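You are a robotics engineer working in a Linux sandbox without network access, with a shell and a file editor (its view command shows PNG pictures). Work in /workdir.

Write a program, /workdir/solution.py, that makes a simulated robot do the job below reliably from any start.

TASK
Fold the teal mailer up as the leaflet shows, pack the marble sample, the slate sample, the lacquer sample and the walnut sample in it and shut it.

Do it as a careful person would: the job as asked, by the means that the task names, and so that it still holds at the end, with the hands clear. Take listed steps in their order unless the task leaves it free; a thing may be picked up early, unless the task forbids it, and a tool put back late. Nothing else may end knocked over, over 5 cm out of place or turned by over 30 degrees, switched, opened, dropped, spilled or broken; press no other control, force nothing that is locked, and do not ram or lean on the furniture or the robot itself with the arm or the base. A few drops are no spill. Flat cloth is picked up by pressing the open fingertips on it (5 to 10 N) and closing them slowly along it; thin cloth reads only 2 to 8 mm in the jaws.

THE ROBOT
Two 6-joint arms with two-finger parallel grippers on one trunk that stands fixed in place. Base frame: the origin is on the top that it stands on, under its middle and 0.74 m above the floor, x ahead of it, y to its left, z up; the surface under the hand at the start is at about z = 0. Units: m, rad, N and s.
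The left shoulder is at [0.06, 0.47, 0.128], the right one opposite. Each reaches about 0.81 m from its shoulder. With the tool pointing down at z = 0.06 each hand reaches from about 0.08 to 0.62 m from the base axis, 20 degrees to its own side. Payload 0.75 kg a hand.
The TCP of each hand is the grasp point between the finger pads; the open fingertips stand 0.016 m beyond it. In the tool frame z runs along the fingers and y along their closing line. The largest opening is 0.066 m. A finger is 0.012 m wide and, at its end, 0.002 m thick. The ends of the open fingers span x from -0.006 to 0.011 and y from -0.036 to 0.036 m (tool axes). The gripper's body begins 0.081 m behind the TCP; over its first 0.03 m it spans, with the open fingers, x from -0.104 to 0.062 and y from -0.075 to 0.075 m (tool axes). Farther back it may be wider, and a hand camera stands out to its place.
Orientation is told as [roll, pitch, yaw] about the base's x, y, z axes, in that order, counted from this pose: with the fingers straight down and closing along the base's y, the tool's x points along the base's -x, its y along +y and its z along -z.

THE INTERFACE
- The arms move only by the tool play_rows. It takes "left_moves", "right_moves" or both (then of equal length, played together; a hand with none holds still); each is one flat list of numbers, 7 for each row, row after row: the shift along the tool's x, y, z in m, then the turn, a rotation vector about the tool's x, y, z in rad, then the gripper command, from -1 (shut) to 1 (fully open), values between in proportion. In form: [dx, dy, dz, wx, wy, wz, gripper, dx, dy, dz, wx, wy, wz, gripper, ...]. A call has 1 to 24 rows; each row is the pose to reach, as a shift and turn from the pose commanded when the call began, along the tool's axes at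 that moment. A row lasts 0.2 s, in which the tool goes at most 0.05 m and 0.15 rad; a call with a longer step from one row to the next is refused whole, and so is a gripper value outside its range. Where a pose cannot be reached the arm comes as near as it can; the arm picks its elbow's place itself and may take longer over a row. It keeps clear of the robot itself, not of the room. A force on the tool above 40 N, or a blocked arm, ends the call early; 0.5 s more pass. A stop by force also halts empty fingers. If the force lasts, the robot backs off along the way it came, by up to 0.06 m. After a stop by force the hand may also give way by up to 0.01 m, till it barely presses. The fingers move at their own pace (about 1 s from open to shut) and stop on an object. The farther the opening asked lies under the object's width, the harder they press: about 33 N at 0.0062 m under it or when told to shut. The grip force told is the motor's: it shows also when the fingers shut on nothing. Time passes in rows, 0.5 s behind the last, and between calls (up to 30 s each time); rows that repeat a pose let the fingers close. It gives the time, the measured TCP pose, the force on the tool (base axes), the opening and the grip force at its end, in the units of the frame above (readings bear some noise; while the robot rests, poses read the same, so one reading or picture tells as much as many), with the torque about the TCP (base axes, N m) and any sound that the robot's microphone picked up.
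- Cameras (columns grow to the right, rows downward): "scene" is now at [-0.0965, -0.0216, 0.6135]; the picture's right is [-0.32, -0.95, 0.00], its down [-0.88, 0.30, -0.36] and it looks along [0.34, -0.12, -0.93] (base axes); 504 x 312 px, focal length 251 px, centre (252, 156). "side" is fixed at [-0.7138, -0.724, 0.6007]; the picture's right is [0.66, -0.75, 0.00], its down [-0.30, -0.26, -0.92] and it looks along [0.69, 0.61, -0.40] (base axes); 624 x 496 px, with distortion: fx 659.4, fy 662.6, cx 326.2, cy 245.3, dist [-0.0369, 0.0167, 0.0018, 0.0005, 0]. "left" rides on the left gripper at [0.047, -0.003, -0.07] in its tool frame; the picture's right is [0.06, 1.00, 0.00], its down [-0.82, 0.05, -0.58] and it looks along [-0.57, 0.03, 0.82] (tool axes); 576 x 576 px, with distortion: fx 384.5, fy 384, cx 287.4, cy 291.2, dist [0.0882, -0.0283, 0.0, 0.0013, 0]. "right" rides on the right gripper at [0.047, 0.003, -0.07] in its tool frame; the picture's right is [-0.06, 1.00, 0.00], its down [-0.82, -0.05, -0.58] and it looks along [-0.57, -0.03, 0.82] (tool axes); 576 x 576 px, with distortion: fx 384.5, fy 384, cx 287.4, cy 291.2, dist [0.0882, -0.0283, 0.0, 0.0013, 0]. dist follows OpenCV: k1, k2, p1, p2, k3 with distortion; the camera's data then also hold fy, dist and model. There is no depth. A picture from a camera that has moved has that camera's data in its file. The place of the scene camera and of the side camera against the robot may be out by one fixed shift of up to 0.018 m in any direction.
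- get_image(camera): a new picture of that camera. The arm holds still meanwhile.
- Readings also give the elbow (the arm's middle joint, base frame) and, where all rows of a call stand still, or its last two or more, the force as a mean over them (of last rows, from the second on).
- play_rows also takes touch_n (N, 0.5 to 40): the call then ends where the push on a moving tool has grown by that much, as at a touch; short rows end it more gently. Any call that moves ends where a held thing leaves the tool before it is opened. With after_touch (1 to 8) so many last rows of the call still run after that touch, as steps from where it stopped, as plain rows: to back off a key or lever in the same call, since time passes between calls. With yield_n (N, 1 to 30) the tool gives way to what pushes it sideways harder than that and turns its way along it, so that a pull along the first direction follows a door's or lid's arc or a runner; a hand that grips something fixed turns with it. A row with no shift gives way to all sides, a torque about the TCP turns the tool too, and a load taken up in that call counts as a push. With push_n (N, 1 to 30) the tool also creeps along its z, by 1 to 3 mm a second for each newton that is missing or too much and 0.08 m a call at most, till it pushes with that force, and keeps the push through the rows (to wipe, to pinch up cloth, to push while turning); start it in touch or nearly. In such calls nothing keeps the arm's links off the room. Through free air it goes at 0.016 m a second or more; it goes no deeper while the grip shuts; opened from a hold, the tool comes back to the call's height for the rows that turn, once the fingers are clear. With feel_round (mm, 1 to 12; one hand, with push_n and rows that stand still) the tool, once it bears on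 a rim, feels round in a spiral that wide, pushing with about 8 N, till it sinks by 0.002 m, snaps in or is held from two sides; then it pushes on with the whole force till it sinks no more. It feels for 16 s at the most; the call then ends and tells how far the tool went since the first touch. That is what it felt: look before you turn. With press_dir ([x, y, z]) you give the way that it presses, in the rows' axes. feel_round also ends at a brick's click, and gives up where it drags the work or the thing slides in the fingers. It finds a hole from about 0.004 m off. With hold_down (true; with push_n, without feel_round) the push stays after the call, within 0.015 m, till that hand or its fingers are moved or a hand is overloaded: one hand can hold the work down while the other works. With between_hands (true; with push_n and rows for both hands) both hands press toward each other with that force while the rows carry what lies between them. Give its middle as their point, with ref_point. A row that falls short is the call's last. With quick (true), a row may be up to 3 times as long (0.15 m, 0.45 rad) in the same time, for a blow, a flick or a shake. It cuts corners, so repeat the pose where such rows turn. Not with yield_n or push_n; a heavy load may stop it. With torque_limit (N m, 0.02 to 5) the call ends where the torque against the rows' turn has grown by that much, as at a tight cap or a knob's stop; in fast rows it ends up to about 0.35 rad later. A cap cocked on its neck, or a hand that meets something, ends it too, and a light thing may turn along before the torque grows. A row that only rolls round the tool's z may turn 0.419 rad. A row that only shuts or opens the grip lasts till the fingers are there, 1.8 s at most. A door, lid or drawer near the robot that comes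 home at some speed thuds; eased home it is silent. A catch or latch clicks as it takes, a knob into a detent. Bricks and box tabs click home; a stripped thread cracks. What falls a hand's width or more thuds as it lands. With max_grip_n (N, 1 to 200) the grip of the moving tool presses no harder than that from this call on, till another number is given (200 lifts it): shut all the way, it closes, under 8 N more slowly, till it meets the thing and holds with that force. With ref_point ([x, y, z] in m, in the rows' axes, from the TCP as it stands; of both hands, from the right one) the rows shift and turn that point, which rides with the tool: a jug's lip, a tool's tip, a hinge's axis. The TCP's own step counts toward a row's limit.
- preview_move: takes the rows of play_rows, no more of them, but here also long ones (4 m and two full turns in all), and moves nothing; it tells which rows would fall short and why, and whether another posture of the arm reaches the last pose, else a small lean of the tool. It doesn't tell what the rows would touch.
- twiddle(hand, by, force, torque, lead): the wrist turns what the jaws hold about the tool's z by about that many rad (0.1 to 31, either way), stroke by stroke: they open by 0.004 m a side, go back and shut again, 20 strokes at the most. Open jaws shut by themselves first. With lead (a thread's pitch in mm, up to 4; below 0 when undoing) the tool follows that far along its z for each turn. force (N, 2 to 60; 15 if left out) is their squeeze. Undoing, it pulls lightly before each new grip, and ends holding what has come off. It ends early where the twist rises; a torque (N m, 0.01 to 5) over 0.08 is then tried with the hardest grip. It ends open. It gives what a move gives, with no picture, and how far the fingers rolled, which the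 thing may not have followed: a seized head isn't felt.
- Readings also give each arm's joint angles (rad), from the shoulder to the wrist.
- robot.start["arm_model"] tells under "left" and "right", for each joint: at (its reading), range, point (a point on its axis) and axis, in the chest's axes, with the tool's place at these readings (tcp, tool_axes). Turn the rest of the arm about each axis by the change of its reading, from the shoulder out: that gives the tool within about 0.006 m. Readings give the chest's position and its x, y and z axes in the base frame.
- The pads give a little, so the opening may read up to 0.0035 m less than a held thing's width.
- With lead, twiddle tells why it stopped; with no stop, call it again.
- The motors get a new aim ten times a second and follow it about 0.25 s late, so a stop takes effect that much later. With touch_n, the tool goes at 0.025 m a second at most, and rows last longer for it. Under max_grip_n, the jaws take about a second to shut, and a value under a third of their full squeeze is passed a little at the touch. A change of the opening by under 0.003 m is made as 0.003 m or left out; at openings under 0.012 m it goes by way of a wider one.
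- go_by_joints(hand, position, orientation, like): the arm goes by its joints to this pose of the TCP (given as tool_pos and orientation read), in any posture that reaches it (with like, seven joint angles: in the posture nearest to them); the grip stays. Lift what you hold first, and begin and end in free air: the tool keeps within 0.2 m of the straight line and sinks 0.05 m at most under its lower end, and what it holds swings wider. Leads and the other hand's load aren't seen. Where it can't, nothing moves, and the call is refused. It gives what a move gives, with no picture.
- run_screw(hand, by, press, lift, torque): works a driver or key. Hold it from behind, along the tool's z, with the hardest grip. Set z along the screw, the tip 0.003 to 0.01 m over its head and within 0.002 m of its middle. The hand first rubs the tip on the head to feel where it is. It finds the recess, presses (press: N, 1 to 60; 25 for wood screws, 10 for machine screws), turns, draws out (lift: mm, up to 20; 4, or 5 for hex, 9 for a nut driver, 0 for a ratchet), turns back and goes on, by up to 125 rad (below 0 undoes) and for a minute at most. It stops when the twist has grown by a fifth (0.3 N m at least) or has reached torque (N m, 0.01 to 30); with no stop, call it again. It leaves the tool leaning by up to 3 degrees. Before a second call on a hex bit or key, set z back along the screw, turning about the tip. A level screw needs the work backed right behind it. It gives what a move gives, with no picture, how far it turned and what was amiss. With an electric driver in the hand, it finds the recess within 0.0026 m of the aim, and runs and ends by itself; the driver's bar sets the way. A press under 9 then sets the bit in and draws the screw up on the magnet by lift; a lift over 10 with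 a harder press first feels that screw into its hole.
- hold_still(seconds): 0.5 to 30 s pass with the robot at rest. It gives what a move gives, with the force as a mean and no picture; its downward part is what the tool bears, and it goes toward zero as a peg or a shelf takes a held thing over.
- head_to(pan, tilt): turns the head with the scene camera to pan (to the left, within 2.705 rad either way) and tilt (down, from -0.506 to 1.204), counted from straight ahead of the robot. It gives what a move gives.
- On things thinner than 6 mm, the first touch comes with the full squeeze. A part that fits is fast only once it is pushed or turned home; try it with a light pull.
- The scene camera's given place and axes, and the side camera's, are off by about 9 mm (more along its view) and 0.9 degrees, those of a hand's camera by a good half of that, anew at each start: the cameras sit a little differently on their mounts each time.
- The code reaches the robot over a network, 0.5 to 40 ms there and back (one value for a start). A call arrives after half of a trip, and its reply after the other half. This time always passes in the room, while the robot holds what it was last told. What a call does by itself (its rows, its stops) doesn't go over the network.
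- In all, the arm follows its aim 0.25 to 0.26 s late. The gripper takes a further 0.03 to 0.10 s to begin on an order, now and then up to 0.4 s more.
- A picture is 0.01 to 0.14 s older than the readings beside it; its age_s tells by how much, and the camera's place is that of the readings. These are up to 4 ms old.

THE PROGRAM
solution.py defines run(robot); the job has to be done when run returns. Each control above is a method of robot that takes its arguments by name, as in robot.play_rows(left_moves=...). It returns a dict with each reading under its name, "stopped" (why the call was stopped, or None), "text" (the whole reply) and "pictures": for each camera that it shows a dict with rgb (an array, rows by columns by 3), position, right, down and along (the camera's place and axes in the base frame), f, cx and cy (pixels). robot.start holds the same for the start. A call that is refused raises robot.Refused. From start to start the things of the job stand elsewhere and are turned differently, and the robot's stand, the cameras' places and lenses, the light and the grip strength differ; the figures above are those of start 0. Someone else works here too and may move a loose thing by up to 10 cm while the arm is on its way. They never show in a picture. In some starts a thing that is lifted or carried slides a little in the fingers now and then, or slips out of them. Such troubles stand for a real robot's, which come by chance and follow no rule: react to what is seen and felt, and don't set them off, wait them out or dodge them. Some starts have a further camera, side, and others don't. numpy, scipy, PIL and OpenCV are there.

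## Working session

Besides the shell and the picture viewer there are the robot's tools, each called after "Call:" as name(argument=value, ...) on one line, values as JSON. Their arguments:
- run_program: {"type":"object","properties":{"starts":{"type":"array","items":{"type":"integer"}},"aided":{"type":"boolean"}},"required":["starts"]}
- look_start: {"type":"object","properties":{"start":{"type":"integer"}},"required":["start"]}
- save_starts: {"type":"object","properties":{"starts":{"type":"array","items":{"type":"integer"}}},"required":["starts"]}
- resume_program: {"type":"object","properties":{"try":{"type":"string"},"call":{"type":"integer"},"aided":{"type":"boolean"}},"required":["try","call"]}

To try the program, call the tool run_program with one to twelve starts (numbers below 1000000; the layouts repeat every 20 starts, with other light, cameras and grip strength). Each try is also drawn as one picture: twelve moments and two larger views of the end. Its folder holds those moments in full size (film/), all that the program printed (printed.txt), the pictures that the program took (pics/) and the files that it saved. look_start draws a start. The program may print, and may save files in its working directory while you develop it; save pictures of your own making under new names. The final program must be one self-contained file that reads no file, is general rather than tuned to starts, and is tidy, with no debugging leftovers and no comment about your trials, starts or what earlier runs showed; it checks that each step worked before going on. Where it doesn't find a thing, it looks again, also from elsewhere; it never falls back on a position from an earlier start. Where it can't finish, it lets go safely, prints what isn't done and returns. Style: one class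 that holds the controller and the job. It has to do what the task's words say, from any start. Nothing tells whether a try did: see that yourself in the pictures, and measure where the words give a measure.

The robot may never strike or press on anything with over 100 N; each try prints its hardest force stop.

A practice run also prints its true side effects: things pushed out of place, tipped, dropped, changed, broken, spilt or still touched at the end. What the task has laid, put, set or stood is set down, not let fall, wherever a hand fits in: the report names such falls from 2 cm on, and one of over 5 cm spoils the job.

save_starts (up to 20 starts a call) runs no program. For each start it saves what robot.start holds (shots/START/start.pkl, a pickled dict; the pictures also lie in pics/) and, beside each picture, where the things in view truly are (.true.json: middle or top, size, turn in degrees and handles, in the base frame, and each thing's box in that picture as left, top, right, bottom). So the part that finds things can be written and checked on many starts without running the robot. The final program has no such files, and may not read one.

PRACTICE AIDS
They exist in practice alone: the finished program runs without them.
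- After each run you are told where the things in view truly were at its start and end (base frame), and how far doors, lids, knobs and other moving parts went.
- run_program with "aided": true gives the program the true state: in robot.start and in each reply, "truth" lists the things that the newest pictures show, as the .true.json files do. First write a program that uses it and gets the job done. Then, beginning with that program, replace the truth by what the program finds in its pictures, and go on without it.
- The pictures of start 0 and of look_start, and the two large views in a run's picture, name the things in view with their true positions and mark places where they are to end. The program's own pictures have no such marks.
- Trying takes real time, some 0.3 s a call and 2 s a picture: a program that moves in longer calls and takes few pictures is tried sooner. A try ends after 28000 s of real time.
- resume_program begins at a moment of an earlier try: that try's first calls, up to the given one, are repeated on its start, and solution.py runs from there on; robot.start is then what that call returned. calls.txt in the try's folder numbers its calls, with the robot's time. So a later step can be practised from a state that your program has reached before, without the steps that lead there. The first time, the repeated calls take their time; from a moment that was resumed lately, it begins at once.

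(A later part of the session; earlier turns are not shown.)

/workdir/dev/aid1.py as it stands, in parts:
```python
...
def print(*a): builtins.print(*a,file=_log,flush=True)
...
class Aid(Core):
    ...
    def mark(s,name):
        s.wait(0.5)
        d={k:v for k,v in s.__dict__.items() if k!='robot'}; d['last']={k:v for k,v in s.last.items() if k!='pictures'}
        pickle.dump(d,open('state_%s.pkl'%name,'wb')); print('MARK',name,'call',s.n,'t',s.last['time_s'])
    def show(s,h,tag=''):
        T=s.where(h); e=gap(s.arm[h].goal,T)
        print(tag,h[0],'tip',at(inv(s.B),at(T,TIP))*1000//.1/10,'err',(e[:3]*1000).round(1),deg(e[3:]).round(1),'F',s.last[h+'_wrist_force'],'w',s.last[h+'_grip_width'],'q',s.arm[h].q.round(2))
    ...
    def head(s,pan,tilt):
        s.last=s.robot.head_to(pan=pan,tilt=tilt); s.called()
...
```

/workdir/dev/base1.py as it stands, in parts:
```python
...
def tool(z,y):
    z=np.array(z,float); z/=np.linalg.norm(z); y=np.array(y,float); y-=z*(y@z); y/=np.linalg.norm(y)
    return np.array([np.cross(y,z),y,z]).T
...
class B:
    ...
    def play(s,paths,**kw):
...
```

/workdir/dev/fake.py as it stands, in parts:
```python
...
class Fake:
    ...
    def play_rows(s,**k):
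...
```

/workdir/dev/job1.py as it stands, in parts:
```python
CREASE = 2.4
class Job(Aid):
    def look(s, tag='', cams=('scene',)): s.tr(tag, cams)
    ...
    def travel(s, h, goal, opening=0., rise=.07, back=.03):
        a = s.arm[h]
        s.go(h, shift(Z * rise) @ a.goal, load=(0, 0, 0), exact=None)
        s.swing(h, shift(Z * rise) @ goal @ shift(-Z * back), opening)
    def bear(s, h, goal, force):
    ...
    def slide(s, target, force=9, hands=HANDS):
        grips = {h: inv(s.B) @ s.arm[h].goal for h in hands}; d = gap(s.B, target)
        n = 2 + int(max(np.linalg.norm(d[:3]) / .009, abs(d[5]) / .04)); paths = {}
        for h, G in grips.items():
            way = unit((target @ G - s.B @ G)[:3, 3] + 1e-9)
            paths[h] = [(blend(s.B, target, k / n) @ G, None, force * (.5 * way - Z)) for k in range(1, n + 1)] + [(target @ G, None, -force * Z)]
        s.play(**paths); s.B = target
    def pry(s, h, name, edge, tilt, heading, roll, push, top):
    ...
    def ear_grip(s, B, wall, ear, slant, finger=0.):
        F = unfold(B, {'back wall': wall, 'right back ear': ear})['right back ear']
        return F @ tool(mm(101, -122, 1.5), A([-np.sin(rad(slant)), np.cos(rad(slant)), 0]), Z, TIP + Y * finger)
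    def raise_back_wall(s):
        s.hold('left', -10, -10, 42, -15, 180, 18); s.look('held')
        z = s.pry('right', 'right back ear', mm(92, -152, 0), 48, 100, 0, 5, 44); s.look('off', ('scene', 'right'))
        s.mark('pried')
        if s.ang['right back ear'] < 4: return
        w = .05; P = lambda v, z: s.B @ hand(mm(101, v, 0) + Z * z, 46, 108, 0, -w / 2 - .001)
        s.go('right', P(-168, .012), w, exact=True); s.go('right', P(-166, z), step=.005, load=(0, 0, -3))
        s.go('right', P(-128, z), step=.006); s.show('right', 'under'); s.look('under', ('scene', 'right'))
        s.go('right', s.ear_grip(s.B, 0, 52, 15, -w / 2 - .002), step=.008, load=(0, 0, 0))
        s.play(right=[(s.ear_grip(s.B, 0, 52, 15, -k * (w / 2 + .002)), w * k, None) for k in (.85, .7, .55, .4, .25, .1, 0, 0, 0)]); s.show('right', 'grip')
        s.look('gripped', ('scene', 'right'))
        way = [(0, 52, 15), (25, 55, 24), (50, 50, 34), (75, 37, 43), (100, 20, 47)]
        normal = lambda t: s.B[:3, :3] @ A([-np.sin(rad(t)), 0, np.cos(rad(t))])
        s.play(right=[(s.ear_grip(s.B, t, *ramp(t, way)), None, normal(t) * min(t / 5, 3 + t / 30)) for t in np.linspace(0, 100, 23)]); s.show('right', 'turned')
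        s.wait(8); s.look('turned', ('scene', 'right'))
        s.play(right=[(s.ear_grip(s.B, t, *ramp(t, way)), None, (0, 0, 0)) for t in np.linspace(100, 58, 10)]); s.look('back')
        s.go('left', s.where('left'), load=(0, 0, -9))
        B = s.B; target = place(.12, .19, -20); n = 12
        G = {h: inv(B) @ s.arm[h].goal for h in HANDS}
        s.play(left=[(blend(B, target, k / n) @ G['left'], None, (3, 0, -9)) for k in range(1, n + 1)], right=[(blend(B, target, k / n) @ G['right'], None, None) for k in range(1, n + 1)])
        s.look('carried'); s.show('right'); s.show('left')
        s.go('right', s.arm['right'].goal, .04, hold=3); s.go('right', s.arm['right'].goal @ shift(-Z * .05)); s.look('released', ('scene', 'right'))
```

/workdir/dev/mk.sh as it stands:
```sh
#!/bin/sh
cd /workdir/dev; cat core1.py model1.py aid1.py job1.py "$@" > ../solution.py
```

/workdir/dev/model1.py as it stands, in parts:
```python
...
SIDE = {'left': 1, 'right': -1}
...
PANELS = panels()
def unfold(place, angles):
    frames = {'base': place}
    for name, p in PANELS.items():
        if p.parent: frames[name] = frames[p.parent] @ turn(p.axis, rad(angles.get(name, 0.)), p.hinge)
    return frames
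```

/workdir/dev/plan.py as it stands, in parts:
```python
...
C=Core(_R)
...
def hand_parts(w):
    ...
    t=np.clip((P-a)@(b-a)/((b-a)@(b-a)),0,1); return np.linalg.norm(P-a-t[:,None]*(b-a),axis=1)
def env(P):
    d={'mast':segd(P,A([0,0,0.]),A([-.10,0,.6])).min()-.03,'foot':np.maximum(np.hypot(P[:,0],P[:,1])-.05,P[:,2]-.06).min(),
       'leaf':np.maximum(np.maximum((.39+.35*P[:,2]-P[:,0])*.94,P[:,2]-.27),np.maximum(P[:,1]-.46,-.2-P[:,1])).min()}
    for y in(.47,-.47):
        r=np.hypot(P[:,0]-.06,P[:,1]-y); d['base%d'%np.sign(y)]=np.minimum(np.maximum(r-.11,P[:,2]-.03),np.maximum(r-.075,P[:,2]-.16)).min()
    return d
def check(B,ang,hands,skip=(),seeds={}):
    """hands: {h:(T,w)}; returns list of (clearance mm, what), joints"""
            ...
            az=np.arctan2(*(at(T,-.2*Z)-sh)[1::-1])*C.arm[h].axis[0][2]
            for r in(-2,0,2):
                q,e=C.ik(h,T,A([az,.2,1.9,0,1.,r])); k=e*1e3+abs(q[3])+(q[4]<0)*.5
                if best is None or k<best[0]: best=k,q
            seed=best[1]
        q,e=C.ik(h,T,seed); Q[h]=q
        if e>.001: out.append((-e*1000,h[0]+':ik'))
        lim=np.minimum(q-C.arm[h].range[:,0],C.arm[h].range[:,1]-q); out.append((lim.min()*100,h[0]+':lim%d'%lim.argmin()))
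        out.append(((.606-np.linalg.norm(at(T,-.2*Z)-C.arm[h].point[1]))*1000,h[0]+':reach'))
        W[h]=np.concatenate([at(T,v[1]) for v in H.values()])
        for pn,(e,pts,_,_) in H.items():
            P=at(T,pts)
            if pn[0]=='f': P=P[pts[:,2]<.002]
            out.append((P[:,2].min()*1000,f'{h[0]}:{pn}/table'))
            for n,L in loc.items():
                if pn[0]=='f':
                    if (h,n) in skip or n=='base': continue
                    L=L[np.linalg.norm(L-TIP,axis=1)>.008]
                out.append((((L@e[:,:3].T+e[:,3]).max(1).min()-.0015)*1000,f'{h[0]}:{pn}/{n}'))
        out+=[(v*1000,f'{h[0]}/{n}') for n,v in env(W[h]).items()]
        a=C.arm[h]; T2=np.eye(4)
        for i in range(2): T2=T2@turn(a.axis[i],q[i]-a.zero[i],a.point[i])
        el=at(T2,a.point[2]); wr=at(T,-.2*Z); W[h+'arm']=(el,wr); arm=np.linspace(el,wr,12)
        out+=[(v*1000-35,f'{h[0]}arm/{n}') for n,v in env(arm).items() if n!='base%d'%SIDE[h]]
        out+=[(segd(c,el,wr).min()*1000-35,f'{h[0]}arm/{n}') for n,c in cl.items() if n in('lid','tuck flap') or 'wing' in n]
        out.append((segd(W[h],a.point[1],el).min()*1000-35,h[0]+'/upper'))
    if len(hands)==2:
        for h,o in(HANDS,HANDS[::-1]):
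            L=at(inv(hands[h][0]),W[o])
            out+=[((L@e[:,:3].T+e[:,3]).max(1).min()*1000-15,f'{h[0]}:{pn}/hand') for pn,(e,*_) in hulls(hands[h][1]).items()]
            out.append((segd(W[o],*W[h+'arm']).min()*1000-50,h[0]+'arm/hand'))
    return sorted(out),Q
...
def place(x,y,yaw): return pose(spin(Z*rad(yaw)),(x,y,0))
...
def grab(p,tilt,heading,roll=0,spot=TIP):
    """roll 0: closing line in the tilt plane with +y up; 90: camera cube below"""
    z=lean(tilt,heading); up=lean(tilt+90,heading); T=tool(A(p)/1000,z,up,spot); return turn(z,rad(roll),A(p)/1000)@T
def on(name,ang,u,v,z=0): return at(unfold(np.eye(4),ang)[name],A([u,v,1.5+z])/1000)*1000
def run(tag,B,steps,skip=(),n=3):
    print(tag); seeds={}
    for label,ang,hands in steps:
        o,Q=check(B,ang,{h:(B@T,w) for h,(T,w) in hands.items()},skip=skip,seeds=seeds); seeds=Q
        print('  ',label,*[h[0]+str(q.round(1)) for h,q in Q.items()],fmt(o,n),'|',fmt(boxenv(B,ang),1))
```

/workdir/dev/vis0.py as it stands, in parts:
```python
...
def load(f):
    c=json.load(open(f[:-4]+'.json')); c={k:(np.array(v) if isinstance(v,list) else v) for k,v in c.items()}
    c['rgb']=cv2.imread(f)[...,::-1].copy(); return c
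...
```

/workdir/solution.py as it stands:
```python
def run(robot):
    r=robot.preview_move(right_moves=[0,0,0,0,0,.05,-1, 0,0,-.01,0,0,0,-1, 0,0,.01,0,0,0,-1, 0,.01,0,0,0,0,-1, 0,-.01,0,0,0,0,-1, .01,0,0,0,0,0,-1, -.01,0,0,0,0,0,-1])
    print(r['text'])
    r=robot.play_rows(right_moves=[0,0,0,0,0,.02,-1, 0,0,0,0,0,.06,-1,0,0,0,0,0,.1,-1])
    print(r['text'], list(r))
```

Call:
resume_program(try="023_start0", call=60, aided=true)

```text
start 0: the program ran to its end; ended at 72 s after 2 calls; force stops 0; side effects: mailer is still touched; mailer right back ear is still touched; picture: runs/024_start0/film.png
truly, at the start (base frame, m): teal mailer middle [0.125, 0.146, 0.002], turned -92.0 degrees; marble sample middle [0.141, -0.23, 0.014], turned 179.0 degrees; teal mailer inside top [0.129, 0.146, 0.003], turned -92.0 degrees; slate sample middle [0.056, -0.318, 0.014], turned 179.0 degrees; lacquer sample middle [0.063, -0.225, 0.014], turned 173.0 degrees; walnut sample middle [0.134, -0.324, 0.014], turned 173.0 degrees; fingertip towel middle [0.454, 0.679, 0.019], its own corners [[0.475, 0.755, 0.003], [0.546, 0.674, 0.003], [0.334, 0.617, 0.003], [0.465, 0.736, 0.029]], 33% lying open; teal mailer left lid wing middle [0.315, 0.249, 0.002], turned to 0.0 degrees (shut 90.0, open 0.0); blue pyjama top middle [0.324, -0.4, 0.029], its own corners (two of the hem, then the upper outer ends) [[0.372, -0.42, 0.002], [0.306, -0.414, 0.001], [0.238, -0.42, 0.001], [0.389, -0.362, 0.001]], the middle of its top edge [0.269, -0.385, 0.022], 20% lying open; fingertip towel middle [0.28, 0.71, 0.023], its own corners [[0.336, 0.695, 0.003], [0.292, 0.608, 0.003], [0.227, 0.621, 0.003], [0.358, 0.745, 0.003]], 27% lying open; teal mailer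 left back ear middle [0.222, 0.265, 0.002], turned to 0.0 degrees (shut 90.0, open 0.0); teal mailer left inner wall middle [0.133, 0.345, 0.002], turned to 0.0 degrees (shut 90.0, open 0.0); teal mailer left wall top middle [0.132, 0.311, 0.002], turned to 0.0 degrees (shut 90.0, open 0.0); sample board middle [0.098, -0.274, 0.005], turned 176.0 degrees; teal mailer left outer wall middle [0.13, 0.276, 0.002], turned to 0.0 degrees (shut 90.0, open 0.0); teal mailer tuck flap middle [0.397, 0.135, 0.002], turned to -0.0 degrees (shut 90.0, open 0.0)
truly, at the end (base frame, m): teal mailer middle [0.09, 0.187, 0.002], turned -87.0 degrees; marble sample middle [0.141, -0.23, 0.014], turned 179.0 degrees; teal mailer inside top [0.094, 0.188, 0.003], turned -87.0 degrees; slate sample middle [0.056, -0.318, 0.014], turned 179.0 degrees; lacquer sample middle [0.063, -0.225, 0.014], turned 173.0 degrees; walnut sample middle [0.134, -0.324, 0.014], turned 173.0 degrees; teal mailer right back ear middle [0.144, 0.07, 0.031], turned to 26.2 degrees (shut 90.0, open 0.0); teal mailer right outer wall middle [0.097, 0.058, 0.002], turned to 0.3 degrees (shut 90.0, open 0.0); teal mailer right lid wing middle [0.15, 0.08, 0.125], turned to 0.6 degrees (shut 90.0, open 0.0); teal mailer front wall middle [-0.002, 0.183, 0.002], turned to 0.0 degrees (shut 90.0, open 0.0); teal mailer right wall top middle [0.098, 0.023, 0.002], turned to -0.1 degrees (shut 90.0, open 0.0); teal mailer back wall middle [0.15, 0.19, 0.033], turned to 93.1 degrees (shut 90.0, open 0.0); teal mailer right inner wall middle [0.1, -0.012, 0.002], turned to -0.0 degrees (shut 90.0, open 0.0); teal mailer lid middle [0.145, 0.19, 0.124], turned to -0.0 degrees (shut 90.0, open 0.0); teal mailer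 left outer wall middle [0.084, 0.317, 0.002], turned to 0.1 degrees (shut 90.0, open 0.0); teal mailer right front ear middle [0.005, 0.061, 0.002], turned to 0.4 degrees (shut 90.0, open 0.0)
truly, parts that move: teal mailer left lid wing turns from 90 (shut) to 0 (open) degrees: 0 at the start, 0 to 0.9 on the way, 0.9 at the end; teal mailer left back ear turns from 90 (shut) to 0 (open) degrees: 0 at the start, 0 to 0 on the way, -0 at the end; teal mailer left inner wall turns from 90 (shut) to 0 (open) degrees: 0 at the start, 0 to 0 on the way, -0 at the end; teal mailer left wall top turns from 90 (shut) to 0 (open) degrees: 0 at the start, -0.1 to 0 on the way, -0.1 at the end; teal mailer left outer wall turns from 90 (shut) to 0 (open) degrees: 0 at the start, 0 to 0.1 on the way, 0.1 at the end; teal mailer tuck flap turns from 90 (shut) to 0 (open) degrees: -0 at the start, -0 to 0.4 on the way, 0.4 at the end; teal mailer lid turns from 90 (shut) to 0 (open) degrees: -0 at the start, -0 to 0.1 on the way, -0 at the end; teal mailer back wall turns from 90 (shut) to 0 (open) degrees: -0 at the start, -0.1 to 93.7 on the way, 93.1 at the end
right hand would fall short: row 3, 4, 6 (row 3: the arm would meet the robot's body; short by 0.006 m and 0.0 rad; another posture of the arm reaches the last pose)
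time_s: 71.7
left_tool_pos: [0.0711, 0.1898, 0.0127]
left_orientation: [-0.707, -0.011, 1.381]
left_wrist_force: [-1.5, 6.5, 28.0]
left_moment: [-0.15, -0.27, -0.09]
left_grip_width: 0.0
left_gripper_force: 24.2
left_joint angles: [1.997, 0.183, 0.0, 2.358, -0.843, 1.002, -2.293]
left_elbow: [0.0132, 0.3671, 0.412]
right_tool_pos: [0.137, 0.062, 0.0517]
right_orientation: [0.018, -0.799, 1.14]
right_wrist_force: [4.6, -1.2, 2.7]
right_moment: [-0.34, -0.04, -0.06]
right_grip_width: 0.0018
right_gripper_force: 33.3
right_joint angles: [1.52, 0.394, 0.0, 1.868, -1.154, 0.278, 1.41]
right_elbow: [0.069, -0.3, 0.382]
right joints allow a turn about the tool's z of: [1.571, 0.0]
chest position: [-0.0, 0.0001, 0.128]
chest axes: [[1.0, 0.0, 0.0001], [0.0, 1.0, 0.0002], [-0.0001, -0.0002, 1.0]]
head pan, tilt: [0.499, 1.201] ['stopped', 'text', 'time_s', 'left_tool_pos', 'left_orientation', 'left_wrist_force', 'left_moment', 'left_grip_width', 'left_gripper_force', 'left_joint angles', 'left_elbow', 'right_tool_pos', 'right_orientation', 'right_wrist_force', 'right_moment', 'right_grip_width', 'right_gripper_force', 'right_joint angles', 'right_elbow', "right joints allow a turn about the tool's z of", 'chest position', 'chest axes', 'head pan, tilt', 'truth', 'pictures']
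```

View /workdir/runs/023_start0/pics/073_scene.png

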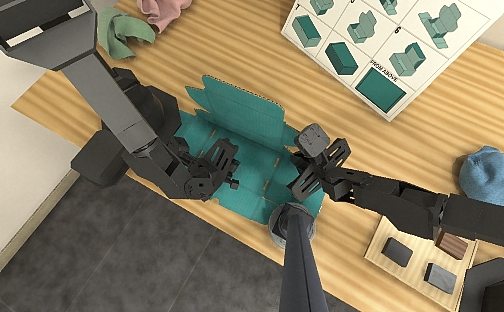

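```bash
cd /workdir/dev
sed -i "s/d={'mast':segd(P,A(\[0,0,0.\]),A(\[-.10,0,.6\])).min()-.03/d={'mast':segd(P,A([0,0,0.]),A([-.10,0,.6])).min()-.03-keep/; s/^def env(P):/def env(P,keep=0):/; s/env(W\[h\]).items()/env(W[h],.035).items()/; s/env(arm).items()/env(arm,.025).items()/" plan.py
sed -i "s/^        out.append(((.606-np/        out.append(((2.7-q[2])*100,h[0]+':fold')); out.append(((.606-np/" plan.py
cat > p5.py <<'E'
from plan import *
def eargrip(th,e,a=35,u0=101,v0=122):
    ang={'back wall':th,'right back ear':e}
    return ang,unfold(np.eye(4),ang)['right back ear']@tool(A([u0,-v0,1.5])/1000,A([-np.sin(rad(a)),np.cos(rad(a)),0]),Z)
hold=(grab((-10,-10,3),42,-15,180),0)
sk=[('right','right back ear'),('left','front wall')]
for p,b in(((50,50,34),(.09,.2,0)),((75,37,43),(.13,.2,0)),((100,20,47),(.16,.2,0)),((80,35,43),(.14,.2,-10)),((58,46,37),(.1,.2,-20))):
  run('grip',place(*b),[(p,eargrip(*p)[0],{'left':hold,'right':(eargrip(*p)[1],0)})],skip=sk,n=5)
B=place(.1,.2,-20)
hold=(grab((-115,0,3),47,0,180),0)
for hd in(150,160):
  P=lambda th,t,d=(0,0,0):shift(A(d)/1000)@grab(on('back wall',{'back wall':th},113,-20,-4),t,hd,0)
  run('push %d'%(hd),B,[((th,d),{'back wall':th,'right back ear':20},{'left':hold,'right':(P(th,t,d),0)}) for th,t,d in((58,70,(30,-170,50)),(58,70,(30,-100,8)),(58,70,(30,0,8)),(58,70,(0,0,2)),(70,68,(0,0,0)),(146,40,(0,0,0)))],skip=[('right','back wall'),('left','front wall')],n=5)
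E
python3 p5.py | cut -c1-230
```

```text
grip
   (50, 50, 34) l[ 2.   0.1  2.4 -0.9  1.  -2.3] r[ 1.4  0.5  1.6 -0.1  0.5  1. ] l:rail/front wall=9 l:f+/table=10 l:f-/table=15 l:rail/table=16 r:f+/back wall=19 | left back ear/base1=41
grip
   (75, 37, 43) l[ 1.9  0.1  2.5 -1.   0.9 -2.3] r[ 1.4  0.4  1.7 -0.4  0.4  0.9] l:rail/front wall=9 l:f+/table=10 l:f-/table=15 l:rail/table=16 r:f-/right lid wing=16 | left back ear/base1=67
grip
   (100, 20, 47) l[ 1.8  0.1  2.5 -1.1  0.9 -2.3] r[ 1.4  0.4  1.8 -1.1  0.3  1.1] r:f-/right lid wing=6 l:rail/front wall=9 l:f+/table=10 r:f+/right lid wing=11 r:d405/right lid wing=13 | left lid wing/base1=83
grip
   (80, 35, 43) l[ 1.8  0.   2.6 -1.2  0.8 -2.3] r[ 1.5  0.4  1.7 -0.9  0.5  1.4] l:rail/front wall=9 l:f+/table=10 l:fold=12 l:f-/table=15 r:f-/right lid wing=15 | left back ear/base1=103
grip
   (58, 46, 37) l[ 2.   0.   2.6 -1.2  0.8 -2.3] r[ 1.6  0.4  1.7 -0.6  0.6  1.8] r/mast=-21 rarm/mast=3 l:fold=8 l:rail/front wall=9 l:f+/table=10 | right back ear/foot=53
push 150
   (58, (30, -170, 50)) l[ 2.5  0.2  2.4 -0.7  1.2 -2.1] r[ 0.9  0.4  2.   1.5  1.2 -0.8] l:rail/table=6 l:f+/table=8 l:f-/table=14 l:fold=31 l/base1=32 | right back ear/foot=53
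   (58, (30, -100, 8)) l[ 2.5  0.2  2.4 -0.7  1.2 -2.1] r[ 1.   0.6  1.7  1.5  1.1 -0.7] l:rail/table=6 l:f+/table=8 r:rail/table=10 l:f-/table=14 r:f-/right lid wing=19 | right back ear/foot=53
   (58, (30, 0, 8)) l[ 2.5  0.2  2.4 -0.7  1.2 -2.1] r[ 1.   0.9  1.2  1.4  1.1 -0.4] r:rail/lid=4 r:rail/tuck flap=4 r/leaf=6 l:rail/table=6 l:f+/table=8 | right back ear/foot=53
   (58, (0, 0, 2)) l[ 2.5  0.2  2.4 -0.7  1.2 -2.1] r[ 1.1  0.9  1.2  1.4  1.1 -0.4] r:rail/lid=-10 r:f+/lid=-1 r:rail/tuck flap=2 r:rail/table=4 r:f-/lid=4 | right back ear/foot=53
   (70, (0, 0, 0)) l[ 2.5  0.2  2.4 -0.7  1.2 -2.1] r[ 1.1  0.9  1.2  1.4  1.1 -0.4] r:f+/lid=2 r:rail/lid=2 l:rail/table=6 r:f-/lid=7 l:f+/table=8 | right back ear/foot=51
   (146, (0, 0, 0)) l[ 2.5  0.2  2.4 -0.7  1.2 -2.1] r[1.3 0.9 0.9 0.7 1.  0.3] l:rail/tuck flap=5 r:f+/lid=5 r:f-/lid=5 l:rail/table=6 l:f+/table=8 | right lid wing/foot=32
push 160
   (58, (30, -170, 50)) l[ 2.5  0.2  2.4 -0.7  1.2 -2.1] r[ 0.9  0.5  1.9  1.3  1.3 -0.7] l:rail/table=6 l:f+/table=8 l:f-/table=14 l:fold=31 l/base1=32 | right back ear/foot=53
   (58, (30, -100, 8)) l[ 2.5  0.2  2.4 -0.7  1.2 -2.1] r[ 1.   0.7  1.5  1.3  1.3 -0.6] l:rail/table=6 l:f+/table=8 r:rail/table=10 l:f-/table=14 r:f-/right lid wing=19 | right back ear/foot=53
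   (58, (30, 0, 8)) l[ 2.5  0.2  2.4 -0.7  1.2 -2.1] r[ 1.   1.   0.9  1.3  1.3 -0.3] r/leaf=2 l:rail/table=6 r:rail/lid=7 r:rail/tuck flap=7 l:f+/table=8 | right back ear/foot=53
   (58, (0, 0, 2)) l[ 2.5  0.2  2.4 -0.7  1.2 -2.1] r[ 1.1  1.   0.9  1.3  1.3 -0.3] r:rail/lid=-6 r:f+/lid=0 r:rail/tuck flap=2 r:rail/table=4 r:f-/lid=5 | right back ear/foot=53
   (70, (0, 0, 0)) l[ 2.5  0.2  2.4 -0.7  1.2 -2.1] r[ 1.1  1.   0.9  1.3  1.3 -0.3] r:f+/lid=3 r:rail/lid=5 l:rail/table=6 r:f-/lid=8 l:f+/table=8 | right back ear/foot=51
   (146, (0, 0, 0)) l[ 2.5  0.2  2.4 -0.7  1.2 -2.1] r[1.3 1.  0.7 0.7 1.2 0.2] l:rail/tuck flap=5 r:f+/lid=6 l:rail/table=6 r:f-/lid=7 l:f+/table=8 | right lid wing/foot=32
```

```bash
cd /workdir/dev; cat > exp25.py <<'E'
def run(robot):
    s=Job(robot); s.look('start'); h='left'
    for roll,w,tilts in((0,0,(55,65,80)),(0,.066,(65,80)),(90,0,(45,60,80)),(45,0,(60,)),(-45,0,(50,)),(-90,0,(35,50))):
        for tilt in tilts:
            G=lambda z:hand(A([.22,.06,z]),tilt,-70,roll)
            s.travel(h,G(.07),w,rise=.04,back=0); s.go(h,G(.085 if tilt>70 or roll<0 else .05),exact=True)
            for k in range(2):
                D=inv(s.arm[h].aim)[:3,:3]@(-Z*.005); rows=[]
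                for i in range(1,21): rows+=[*(D*i),0,0,0,w/.033-1]
                s.last=robot.play_rows(left_moves=[float(x) for x in rows],touch_n=5); s.resync(h)
                if s.last['stopped']: break
            T=s.where(h); up=T[2,:3]; tip=at(T,TIP)
            model=min((at(T,p)[:,2].min(),n) for n,p in hand_parts(w).items())
            print(roll,w,tilt,'tip z',round(tip[2]*1000,1),'up',up.round(2),'model lowest',round(model[0]*1000,1),model[1],s.last['stopped'] and s.last['stopped'][:30])
def box(x,y,z): return A([[a,b,c] for a in x for b in y for c in z])
E
sed -n '/^def hand_parts/,/^    return P/p' plan.py >> exp25.py; ./mk.sh exp25.py; cd /workdir; python3 -c "
import sys; sys.path.insert(0,'dev')
from plan import *
for roll in(0,90,-90):
  for t in(35,80): print(roll,t,C.ik('left',hand(A([.22,.06,.05]),t,-70,roll),C.posture('left',hand(A([.22,.06,.05]),t,-70,roll))))"
```

```text
0 35 (array([ 1.21,  0.1 ,  2.18,  0.03,  0.26, -1.62]), np.float64(3.0996267783806044e-06))
0 80 (array([ 1.2 ,  0.4 ,  2.55, -0.02, -1.2 , -1.57]), np.float64(7.489174336915514e-06))
90 35 (array([1.19, 0.09, 2.2 , 0.08, 0.24, 3.04]), np.float64(6.63117579682485e-06))
90 80 (array([1.18, 0.42, 2.55, 3.05, 1.23, 0.01]), np.float64(0.011189000271406445))
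-90 35 (array([ 1.19,  0.1 ,  2.16,  0.07,  0.27, -0.09]), np.float64(6.73360996305642e-07))
-90 80 (array([ 1.18,  0.37,  2.55, -0.05, -1.18,  0.01]), np.float64(2.61213173939534e-05))
```

Call:
run_program(starts=[0], aided=true)

```text
start 0: the program ran to its end; ended at 136 s after 81 calls; force stops 1, the hardest at 45 N; side effects: mailer back is still touched; picture: runs/025_start0/film.png
truly, at the start (base frame, m): teal mailer middle [0.125, 0.146, 0.002], turned -92.0 degrees; marble sample middle [0.141, -0.23, 0.014], turned 179.0 degrees; teal mailer inside top [0.129, 0.146, 0.003], turned -92.0 degrees; slate sample middle [0.056, -0.318, 0.014], turned 179.0 degrees; lacquer sample middle [0.063, -0.225, 0.014], turned 173.0 degrees; walnut sample middle [0.134, -0.324, 0.014], turned 173.0 degrees; fingertip towel middle [0.454, 0.679, 0.019], its own corners [[0.475, 0.755, 0.003], [0.546, 0.674, 0.003], [0.334, 0.617, 0.003], [0.465, 0.736, 0.029]], 33% lying open; teal mailer left lid wing middle [0.315, 0.249, 0.002], turned to 0.0 degrees (shut 90.0, open 0.0); blue pyjama top middle [0.324, -0.4, 0.029], its own corners (two of the hem, then the upper outer ends) [[0.372, -0.42, 0.002], [0.306, -0.414, 0.001], [0.238, -0.42, 0.001], [0.389, -0.362, 0.001]], the middle of its top edge [0.269, -0.385, 0.022], 20% lying open; fingertip towel middle [0.28, 0.71, 0.023], its own corners [[0.336, 0.695, 0.003], [0.292, 0.608, 0.003], [0.227, 0.621, 0.003], [0.358, 0.745, 0.003]], 27% lying open; teal mailer left back ear middle [0.222, 0.265, 0.002], turned to 0.0 degrees (shut 90.0, open 0.0); teal mailer left inner wall middle [0.133, 0.345, 0.002], turned to 0.0 degrees (shut 90.0, open 0.0); teal mailer left wall top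 middle [0.132, 0.311, 0.002], turned to 0.0 degrees (shut 90.0, open 0.0); sample board middle [0.098, -0.274, 0.005], turned 176.0 degrees; teal mailer left outer wall middle [0.13, 0.276, 0.002], turned to 0.0 degrees (shut 90.0, open 0.0); teal mailer tuck flap middle [0.397, 0.135, 0.002], turned to -0.0 degrees (shut 90.0, open 0.0)
truly, at the end (base frame, m): teal mailer middle [0.096, 0.136, 0.002], turned -90.0 degrees; marble sample middle [0.141, -0.23, 0.014], turned 179.0 degrees; teal mailer inside top [0.1, 0.135, 0.003], turned -90.0 degrees; slate sample middle [0.056, -0.318, 0.014], turned 179.0 degrees; lacquer sample middle [0.063, -0.225, 0.014], turned 173.0 degrees; walnut sample middle [0.134, -0.324, 0.014], turned 173.0 degrees; teal mailer right back ear middle [0.187, 0.013, 0.002], turned to 0.3 degrees (shut 90.0, open 0.0); teal mailer right lid wing middle [0.281, 0.024, 0.002], turned to 0.3 degrees (shut 90.0, open 0.0); teal mailer back wall middle [0.19, 0.135, 0.002], turned to -0.0 degrees (shut 90.0, open 0.0); teal mailer lid middle [0.281, 0.134, 0.002], turned to 0.0 degrees (shut 90.0, open 0.0); teal mailer right outer wall middle [0.096, 0.006, 0.002], turned to 0.0 degrees (shut 90.0, open 0.0); teal mailer right wall top middle [0.095, -0.029, 0.002], turned to -0.0 degrees (shut 90.0, open 0.0); teal mailer tuck flap middle [0.369, 0.134, 0.002], turned to -0.0 degrees (shut 90.0, open 0.0); teal mailer right inner wall middle [0.095, -0.064, 0.002], turned to -0.0 degrees (shut 90.0, open 0.0); teal mailer left lid wing middle [0.283, 0.245, 0.002], turned to 0.3 degrees (shut 90.0, open 0.0); teal mailer left back ear middle [0.189, 0.257, 0.002], turned to 0.2 degrees (shut 90.0, open 0.0)
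truly, parts that move: teal mailer left lid wing turns from 90 (shut) to 0 (open) degrees: 0 at the start, 0 to 0.3 on the way, 0.3 at the end; teal mailer left back ear turns from 90 (shut) to 0 (open) degrees: 0 at the start, 0 to 0.2 on the way, 0.2 at the end; teal mailer left inner wall turns from 90 (shut) to 0 (open) degrees: 0 at the start, 0 to 0 on the way, 0 at the end; teal mailer left wall top turns from 90 (shut) to 0 (open) degrees: 0 at the start, 0 to 0 on the way, 0 at the end; teal mailer left outer wall turns from 90 (shut) to 0 (open) degrees: 0 at the start, 0 to 0.1 on the way, 0.1 at the end; teal mailer tuck flap turns from 90 (shut) to 0 (open) degrees: -0 at the start, -0 to -0 on the way, -0 at the end; teal mailer lid turns from 90 (shut) to 0 (open) degrees: -0 at the start, -0 to 0.1 on the way, 0 at the end; teal mailer right lid wing turns from 90 (shut) to 0 (open) degrees: 0 at the start, 0 to 0.3 on the way, 0.3 at the end
```

```bash
cd /workdir/runs/025_start0; cut -c1-250 log.txt
```

```text
TR start t 0.0 [0.125, 0.146, 0.002] -2.4 tilt 0 {}
0 0 55 tip z 15.8 up [-0.01  0.84 -0.55] model lowest -0.3 rail stopped in row 11 (left hand):
0 0 65 tip z 35.4 up [-0.01  0.92 -0.4 ] model lowest 0.5 rail stopped in row 7 (left hand): 
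0 0 80 tip z 62.6 up [-0.01  0.99 -0.16] model lowest 1.6 rail stopped in row 8 (left hand): 
0 0.066 65 tip z 36.2 up [-0.01  0.92 -0.39] model lowest 0.3 rail stopped in row 7 (left hand): 
0 0.066 80 tip z 61.5 up [-0.01  0.99 -0.17] model lowest 1.8 rail stopped in row 8 (left hand): 
   ik miss left 0.0525 [ 1.19  0.08  2.33 -0.2  -0.06  3.05]
90 0 45 tip z 8.2 up [ 0.7  -0.07 -0.71] model lowest -2.8 d405 stopped in row 14 (left hand):
   ik miss left 0.004 [ 1.2   0.08  2.33 -0.04 -0.06  3.05]
   ik miss left 0.0057 [ 1.18  0.05  2.46 -0.09 -0.41 -3.05]
   ik miss left 0.01 [ 1.18  0.15  2.48 -0.07 -0.54 -3.05]
   ik miss left 0.01 [ 1.18  0.15  2.48 -0.07 -0.54 -3.05]
   ik miss left 0.01 [ 1.18  0.15  2.48 -0.07 -0.54 -3.05]
90 0 60 tip z 44.1 up [ 0.87  0.07 -0.49] model lowest -14.5 d405 stopped in row 4 (left hand): 
   ik miss left 0.0135 [ 1.21  0.26  2.58 -3.05  1.08  0.08]
   ik miss left 0.0361 [ 1.18  0.26  2.57 -3.05  1.09  0.01]
90 0 80 tip z 7.4 up [-0.52  0.28 -0.81] model lowest 3.8 f- None
45 0 60 tip z 26.6 up [ 0.61  0.64 -0.47] model lowest -16.5 d405 stopped in row 9 (left hand): 
-45 0 50 tip z 5.8 up [-0.56  0.55 -0.62] model lowest 1.3 f- stopped in row 3 (left hand): 
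-90 0 35 tip z 5.3 up [-0.6 -0.  -0.8] model lowest 1.6 f+ stopped in row 20 (left hand):
-90 0 50 tip z 6.2 up [-0.78 -0.01 -0.63] model lowest 1.5 f+ stopped in row 20 (left hand):
```

```bash
cd /workdir/dev
cat >> plan.py <<'E'
def score(B,steps,skip,cap=30):
    seeds={}; tot=0; worst=(999,'')
    for label,ang,hands in steps:
        o,Q=check(B,ang,{h:(B@T,w) for h,(T,w) in hands.items()},skip=skip,seeds=seeds)
        o=[x for x in o if not(x[1][2:4] in('f+','f-') and x[1].endswith('table'))]
        for h,q in Q.items():
            o.append(((abs(q[4])-.2)*150,h[0]+':sing'))
            if h in seeds: o.append(((1.6-abs(q-seeds[h]).max())*50,h[0]+':jump'))
        seeds=Q; o.sort(); worst=min(worst,(o[0][0],o[0][1]+'@'+str(label))); tot+=sum(np.exp(-np.clip(d,-60,99)/8) for d,w in o[:6])
    return np.log(tot),worst
def search(f,x0s,sig,lo,hi,n=150,rs=0):
    g=np.random.default_rng(rs); res=[]
    c=sorted([(f(A(x,float)),i,A(x,float)) for i,x in enumerate(x0s)])[:2]
    for best,_,x in c:
        k=1.
        for i in range(n):
            y=np.clip(x+g.normal(size=len(x))*sig*k*(g.random(len(x))<.6),lo,hi); r=f(y)
            if r[0]<best[0]: best,x,k=r,y,min(1.5,k*1.3)
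            else: k=max(.2,k*.95)
        res.append((round(best[0],2),x.round(0).tolist(),round(best[1][0]),best[1][1]))
    return res
E
cat > p6.py <<'E'
from plan import *
import sys,itertools
B=place(.24,.2,0)
side=sys.argv[1]; k=SIDE[side]
for wall,d in(('back',1),('front',-1)):
    name='%s %s ear'%(side,wall)
    def steps(x):
        out=[]
        for e in(-25,30,85,138):
            t=(e+25)/163; ang={'back wall':86,'front wall':86,name:e}
            if wall=='front': ang[side+' back ear']=80
            p=on(name,ang,d*(61.5+x[6]),k*(95+47),-4)/1000
            out.append((e,dict(ang,**{name:max(e,0)}),{side:(hand(p,*(x[:3]*(1-t)+x[3:6]*t)),0)}))
        return out
    f=lambda x:score(B,steps(x),[(side,name)])
    x0=[[t,-k*h,r,t,-k*h,r,28] for t in(25,45) for h in(50,90) for r in(0,-90,180,90)]
    for r in search(f,x0,A([8,15,20,8,15,20,4]),[0,-180,-270,0,-180,-270,15],[75,180,270,75,180,270,42],n=110): print(name,r,flush=True)
E
(python3 p6.py left > /tmp/l.txt &  python3 p6.py right > /tmp/r.txt; wait); cat /tmp/l.txt /tmp/r.txt
```

```text
left back ear (np.float64(1.69), [45.0, -94.0, 106.0, 47.0, -80.0, 73.0, 31.0], 0, 'l:fold@85')
left back ear (np.float64(1.49), [46.0, -93.0, -93.0, 68.0, -90.0, -86.0, 35.0], 0, 'l:rail/left lid wing@138')
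left front ear (np.float64(0.45), [0.0, -50.0, -52.0, 12.0, -48.0, -44.0, 42.0], 8, 'l:fold@-25')
left front ear (np.float64(0.73), [0.0, -100.0, 164.0, 0.0, -113.0, 55.0, 42.0], 7, 'l:fold@-25')
right back ear (np.float64(0.58), [63.0, 51.0, -84.0, 36.0, 33.0, -120.0, 41.0], 10, 'r:rail/right lid wing@138')
right back ear (np.float64(0.68), [51.0, 44.0, 40.0, 31.0, 36.0, 101.0, 34.0], 13, 'r:rail/right front ear@30')
right front ear (np.float64(-0.37), [26.0, 64.0, -74.0, 23.0, 72.0, -116.0, 42.0], 19, 'r:rail/right lid wing@85')
right front ear (np.float64(-0.13), [30.0, 89.0, 73.0, 24.0, 71.0, 64.0, 42.0], 15, 'r:rail/right lid wing@85')
```

```bash
cd /workdir/dev
sed -i 's/^B=place(.24,.2,0)/B=place(.285,.2,-5)/; s/,15\],\[75,180,270,75,180,270,42\]/,20],[75,180,270,75,180,270,38]/' p6.py
(python3 p6.py left > /tmp/l.txt &  python3 p6.py right > /tmp/r.txt; wait); cat /tmp/l.txt /tmp/r.txt; cd ..; python3 - <<'E'
import json,numpy as np
for i in range(20):
    T={}
    for c in('scene','side','right','left'):
        try:
            d=json.load(open(f'shots/{i}/pics/000_{c}.true.json'))
        except: continue
        for t in (d if isinstance(d,list) else d['things']): T[t['name']]=t
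    b=T.get('sample board')
    if b:
        a=np.radians(b['yaw']); R=np.array([[np.cos(a),-np.sin(a)],[np.sin(a),np.cos(a)]])
        P=np.array([[x,y] for x in(-.085,.085) for y in(-.1,.1)])@R.T+b['centre'][:2]; P=P[np.argsort(-P[:,1])[:2]]
        S=[t['centre'][:2] for n,t in T.items() if n.endswith('sample')]
        print(i,b['centre'][:2],b['yaw'],P.round(3).tolist(),'top sample',max(S,key=lambda p:p[1]) if S else None, [n for n in T if 'mailer' not in n and 'sample' not in n and T[n].get('centre',[9,9])[1]>-.3 and T[n].get('centre',[9,9])[1]<.55])
E
```

```text
left back ear (np.float64(1.43), [48.0, -51.0, -81.0, 36.0, -52.0, -74.0, 34.0], 0, 'l:rail/left lid wing@138')
left back ear (np.float64(1.01), [46.0, -60.0, 36.0, 30.0, -46.0, 73.0, 38.0], 7, 'l:fold@85')
left front ear (np.float64(0.06), [0.0, -33.0, -5.0, 13.0, -51.0, -50.0, 38.0], 15, 'l:fold@-25')
left front ear (np.float64(0.16), [0.0, -52.0, 119.0, 16.0, -62.0, 124.0, 38.0], 14, 'l:fold@-25')
right back ear (np.float64(0.66), [57.0, 45.0, -100.0, 38.0, 36.0, -114.0, 38.0], 10, 'r:rail/right lid wing@138')
right back ear (np.float64(0.66), [47.0, 50.0, 48.0, 35.0, 45.0, 99.0, 33.0], 13, 'r:cube/right lid wing@-25')
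right front ear (np.float64(-0.18), [32.0, 66.0, -88.0, 23.0, 75.0, -106.0, 38.0], 16, 'r:f+/front wall@138')
right front ear (np.float64(0.11), [34.0, 109.0, 113.0, 42.0, 85.0, 96.0, 38.0], 12, 'r:rail/right lid wing@85')
0 [0.098, -0.274] 176.0 [[0.02, -0.168], [0.19, -0.18]] top sample [0.063, -0.225] []
1 [0.083, -0.159] -95.0 [[-0.009, -0.066], [0.19, -0.083]] top sample [0.039, -0.116] []
2 [0.224, -0.167] -176.0 [[0.302, -0.061], [0.132, -0.073]] top sample [0.26, -0.118] []
4 [0.183, -0.16] 171.0 [[0.115, -0.048], [0.283, -0.075]] top sample [0.151, -0.108] []
5 [0.195, -0.172] 6.0 [[0.269, -0.064], [0.1, -0.081]] top sample [0.229, -0.121] []
7 [0.094, -0.163] -82.0 [[0.181, -0.065], [-0.017, -0.093]] top sample [0.135, -0.118] []
11 [0.119, -0.262] -23.0 [[0.08, -0.137], [0.236, -0.203]] top sample [0.102, -0.204] []
14 [0.107, -0.227] -154.0 [[0.14, -0.1], [-0.013, -0.174]] top sample [0.121, -0.168] []
16 [0.072, -0.288] -6.0 [[-0.002, -0.18], [0.167, -0.197]] top sample [0.038, -0.237] []
17 [0.066, -0.25] 126.0 [[0.097, -0.122], [-0.065, -0.24]] top sample [0.081, -0.19] []
18 [0.209, -0.181] 102.0 [[0.289, -0.077], [0.094, -0.119]] top sample [0.247, -0.134] []
```

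```bash
cd /workdir/dev; python3 - <<'E'
s=open('core1.py').read()
s=s.replace("if l.split(':')[0] not in s.last and not l.startswith(('stops so far', 'head'))]","if 'short' in l or 'stopped' in l or l.split(':')[0] not in s.last and not l.startswith(('stops so far', 'head'))]")
s=s.replace('''    def go(s, h, goal,''','''    def insist(s, h, tolerance=.0012, tries=3):
        a = s.arm[h]
        for _ in range(tries):
            if np.linalg.norm(gap(s.where(h), a.goal)[:3]) < tolerance: return
            a.trim += .9 * (a.q - s.joints(h))
            s.play(**{h: [(a.goal, None, None)]})
    def go(s, h, goal,''')
open('core1.py','w').write(s)
s=open('job1.py').read()
s=s[:s.index('    def raise_back_wall')]
s+='''    def raise_back_wall(s):
        s.hold('left', -10, -10, 42, -10, 180, 15); s.look('held')
        s.pry('right', 'right back ear', mm(92, -152, 0), 35, 100, 0, 5, 56); s.look('off', ('scene', 'right'))
        if s.ang['right back ear'] < 10: return
        w = .05; P = lambda v: s.B @ hand(mm(101, v, 5), 40, 108, 0, -w / 2 - .001)
        s.go('right', P(-170), w, exact=True); s.go('right', P(-128), step=.008)
        s.go('right', s.ear_grip(s.B, 0, 52, 15, -w / 2 - .002), step=.008)
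        s.play(right=[(s.ear_grip(s.B, 0, 52, 15, -k * (w / 2 + .002)), w * k, None) for k in (.85, .7, .55, .4, .25, .1, 0, 0, 0)]); s.show('right', 'grip')
        way = [(0, 52, 15), (25, 55, 24), (50, 50, 34), (75, 37, 43), (102, 20, 47)]
        holder = inv(s.B) @ s.arm['left'].goal
        def swing(angles, start, end, pushing):
            left, right = [], []
            for t, k in angles:
                B = blend(start, end, k); normal = B[:3, :3] @ A([-np.sin(rad(t)), 0, np.cos(rad(t))])
                left.append((B @ holder, None, (5 * (0 < k < 1) * pushing, 0, -12)))
                right.append((s.ear_grip(B, t, *ramp(t, way)), None, normal * min(t / 5, 3 + t / 30) * pushing))
            s.play(left=left, right=right)
        swing([(t, np.clip((t - 40) / 55, 0, 1)) for t in np.linspace(0, 102, 26)], s.B, place(.18, .19, 0), 1); s.show('right', 'turned'); s.show('left')
        s.wait(7); s.look('turned', ('scene', 'right'))
        swing([(102 - 42 * k, k) for k in np.linspace(0, 1, 14)], place(.18, .19, 0), place(.175, .18, -22), 0); s.show('right', 'back'); s.show('left'); s.look('back')
        s.go('right', s.arm['right'].goal, .03, hold=2); s.go('right', s.arm['right'].goal @ shift(-Z * .045)); s.go('right', shift(-Y * .06) @ s.arm['right'].goal, 0); s.look('released', ('scene', 'right'))
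    def pusher(s, name, spot, knots, angle):
        local = at(unfold(np.eye(4), {**s.ang, name: angle})[name], mm(*spot, -2.5)); local[2] = max(local[2], .005)
        return s.B @ hand(local, *ramp(angle, knots))
    def crease(s, h, name, spot, knots, start, target, top):
        p = PANELS[name]; radius = abs((p.hinge - mm(*spot, 0)) @ np.cross(p.axis, Z)); length = np.ptp(p.outline @ p.axis[:2])
        for attempt in range(3):
            rest = s.ang[name]
            def row(t, bend):
                normal = unfold(s.B, {**s.ang, name: t})[name][:3, 2]
                return s.pusher(name, spot, knots, t), None, normal * CREASE * length * rad(np.clip(bend, 0, .42 * t + 5)) / radius
            s.play(**{h: [row(t, t - rest) for t in np.linspace(start, top, 2 + int((top - start) / 6))]}); s.show(h, 'swept')
            s.insist(h); s.wait(5); s.insist(h); s.wait(4); s.show(h, 'dwelt'); s.look('at %.0f' % top, ('scene', h))
            start = .63 * top - 22
            s.play(**{h: [row(t, t - start - 18) for t in np.linspace(top, start, 10)]}); s.look('rest ' + name, ('scene', h))
            if s.ang[name] > target - 2: return
            top += (target - s.ang[name]) / .63
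    def back_wall(s):
        s.hold('left', -114, 0, 45, 5, 180, 15); s.look('held')
        knots = [(58, 68, 158, 180), (90, 60, 158, 170), (146, 40, 158, 150)]; spot = (113, -20); start = s.ang['back wall']
        goal = s.pusher('back wall', spot, knots, start); R = s.B[:3, :3]
        s.swing('right', shift(R @ mm(30, -170, 60)) @ goal, 0)
        for d in (mm(30, -100, 10), mm(30, 0, 10), mm(6, 0, 3)): s.go('right', shift(R @ d) @ goal)
        s.crease('right', 'back wall', spot, knots, start, 86, 141)
        s.go('right', shift(R @ mm(20, -170, 40)) @ s.arm['right'].goal)
    def front_wall(s):
        s.swing('right', shift(s.B[:3, :3] @ mm(0, -90, 90)) @ s.B @ hand(mm(22, -116, 4), 42, 90, 0))
        s.bear('right', s.B @ hand(mm(22, -116, 4), 42, 90, 0), 22); s.look('held')
        s.pry('left', 'front wall', mm(-124, -66, 0), 42, -5, 180, 9, 44); s.look('front off', ('scene', 'left'))
        if s.ang['front wall'] < 8: return
        knots = [(0, 42, -5, 180), (100, 42, -5, 180), (146, 32, -5, 180)]; spot = (-113, -66)
        s.go('left', shift(s.B[:3, :3] @ mm(-22, 0, 0)) @ s.pusher('front wall', spot, knots, 5), exact=True)
        s.crease('left', 'front wall', spot, knots, 5, 86, 141)
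        s.go('left', shift(s.B[:3, :3] @ mm(-30, 0, 50)) @ s.arm['left'].goal)
'''
open('job1.py','w').write(s)
E
cat > exp22.py <<'E'
def run(robot):
    s=Job(robot); s.head(0.5,1.2); s.look('start')
    s.hold('left',-60,10,40,-25,180,force=9,rise=.05)
    s.hold('right',170,-40,40,100,0,force=9,rise=.05)
    s.slide(place(.072,.21,-2)); s.look('slid')
    s.raise_back_wall(); s.mark('raised')
    if s.ang['back wall']<40: return
    s.back_wall(); s.mark('back')
    if s.ang['back wall']<75: return
    s.front_wall(); s.mark('front')
FAKE={'off':{'right back ear':22},'released':{'B':(.17,.18,-20),'back wall':59},'rest back wall':{'back wall':86,'right back ear':-8},'front off':{'front wall':17},'rest front wall':{'front wall':86}}
E
./mk.sh exp22.py; ALL=1 python3 fake.py | cut -c1-200 | head -40
```

```text
CLEAR 341 go<bear<hold:260 l:f+/front wall=1 l:f-/front wall=3
CLEAR 341 go<bear<hold:260 l:f+/front wall=1 l:f-/front wall=3
CLEAR 342 go<bear<hold:260 r/leaf=-5
CLEAR 342 go<bear<hold:260 r/leaf=-18 r:f-/lid=1 r:f+/lid=3
CLEAR 342 go<bear<hold:260 r/leaf=-18 r:f-/lid=1 r:f+/lid=3
CLEAR 343 slide:267 l:f+/front wall=-2 r/leaf=-1 l:f-/front wall=0 r:f-/back wall=2
CLEAR 344 go<travel<pry<raise_back_wall:287 r:f-/lid=0 r:f+/lid=0
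CLEAR 344 go<pry<raise_back_wall:287 r:f+/right back ear=0 r:f-/right back ear=0
CLEAR 344 pry<raise_back_wall:287 r:f+/right back ear=4 r:f-/right back ear=4
CLEAR 344 go<raise_back_wall:290 r:f-/right back ear=-1
CLEAR 344 go<raise_back_wall:291 r:f-/right back ear=-4
CLEAR 344 swing<raise_back_wall:302 l:f+/back wall=2 l:f-/back wall=2
CLEAR 344 swing<raise_back_wall:302 l:f+/back wall=-0 l:f-/back wall=2
CLEAR 344 swing<raise_back_wall:304 l:f+/back wall=1 l:f-/back wall=1
MARK raised call 41 t 71.50000000000001
CLEAR 346 go<bear<hold<back_wall:323 l:f+/front wall=-0 l:f-/front wall=1
CLEAR 346 go<bear<hold<back_wall:323 l:f+/front wall=-0 l:f-/front wall=1
CLEAR 346 go<bear<hold<back_wall:323 l:f+/front wall=-0 l:f-/front wall=1
CLEAR 346 go<back_wall:327 r/leaf=-9
CLEAR 346 go<back_wall:327 r/leaf=-41 rarm/leaf=-21 r:rail/lid=2 r:rail/tuck flap=2
CLEAR 346 go<back_wall:327 r/leaf=-22 r:rail/lid=-8 rarm/leaf=-2 r:rail/tuck flap=-0
CLEAR 346 crease<back_wall:328 r:body/tuck flap=-36 r:body/lid=-34 r/leaf=-27 r:d405/right lid wing=-25
CLEAR 346 crease<back_wall:328 r:body/lid=-34 r:body/right lid wing=-26 r:d405/right lid wing=-26 r:body/tuck flap=-25
CLEAR 346 go<back_wall:329 r/leaf=2
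MARK back call 58 t 104.99999999999999
CLEAR 348 go<bear<front_wall:332 r:f+/right outer wall=2 r:f-/right outer wall=2
CLEAR 348 go<bear<front_wall:332 r:f+/right outer wall=2 r:f-/right outer wall=2
CLEAR 348 go<bear<front_wall:332 r:f+/right outer wall=2 r:f-/right outer wall=2
CLEAR 348 go<bear<front_wall:332 r:f+/right outer wall=2 r:f-/right outer wall=2
CLEAR 348 go<pry<front_wall:333 l:f+/front wall=1 l:f-/front wall=1 l:f+/table=4
CLEAR 348 pry<front_wall:333 l:f+/front wall=-1 l:f-/front wall=1
CLEAR 348 crease<front_wall:337 l:f-/front wall=-2 l:f+/front wall=-1
MARK front call 80 t 147.19999999999996
 time 147.19999999999996
```

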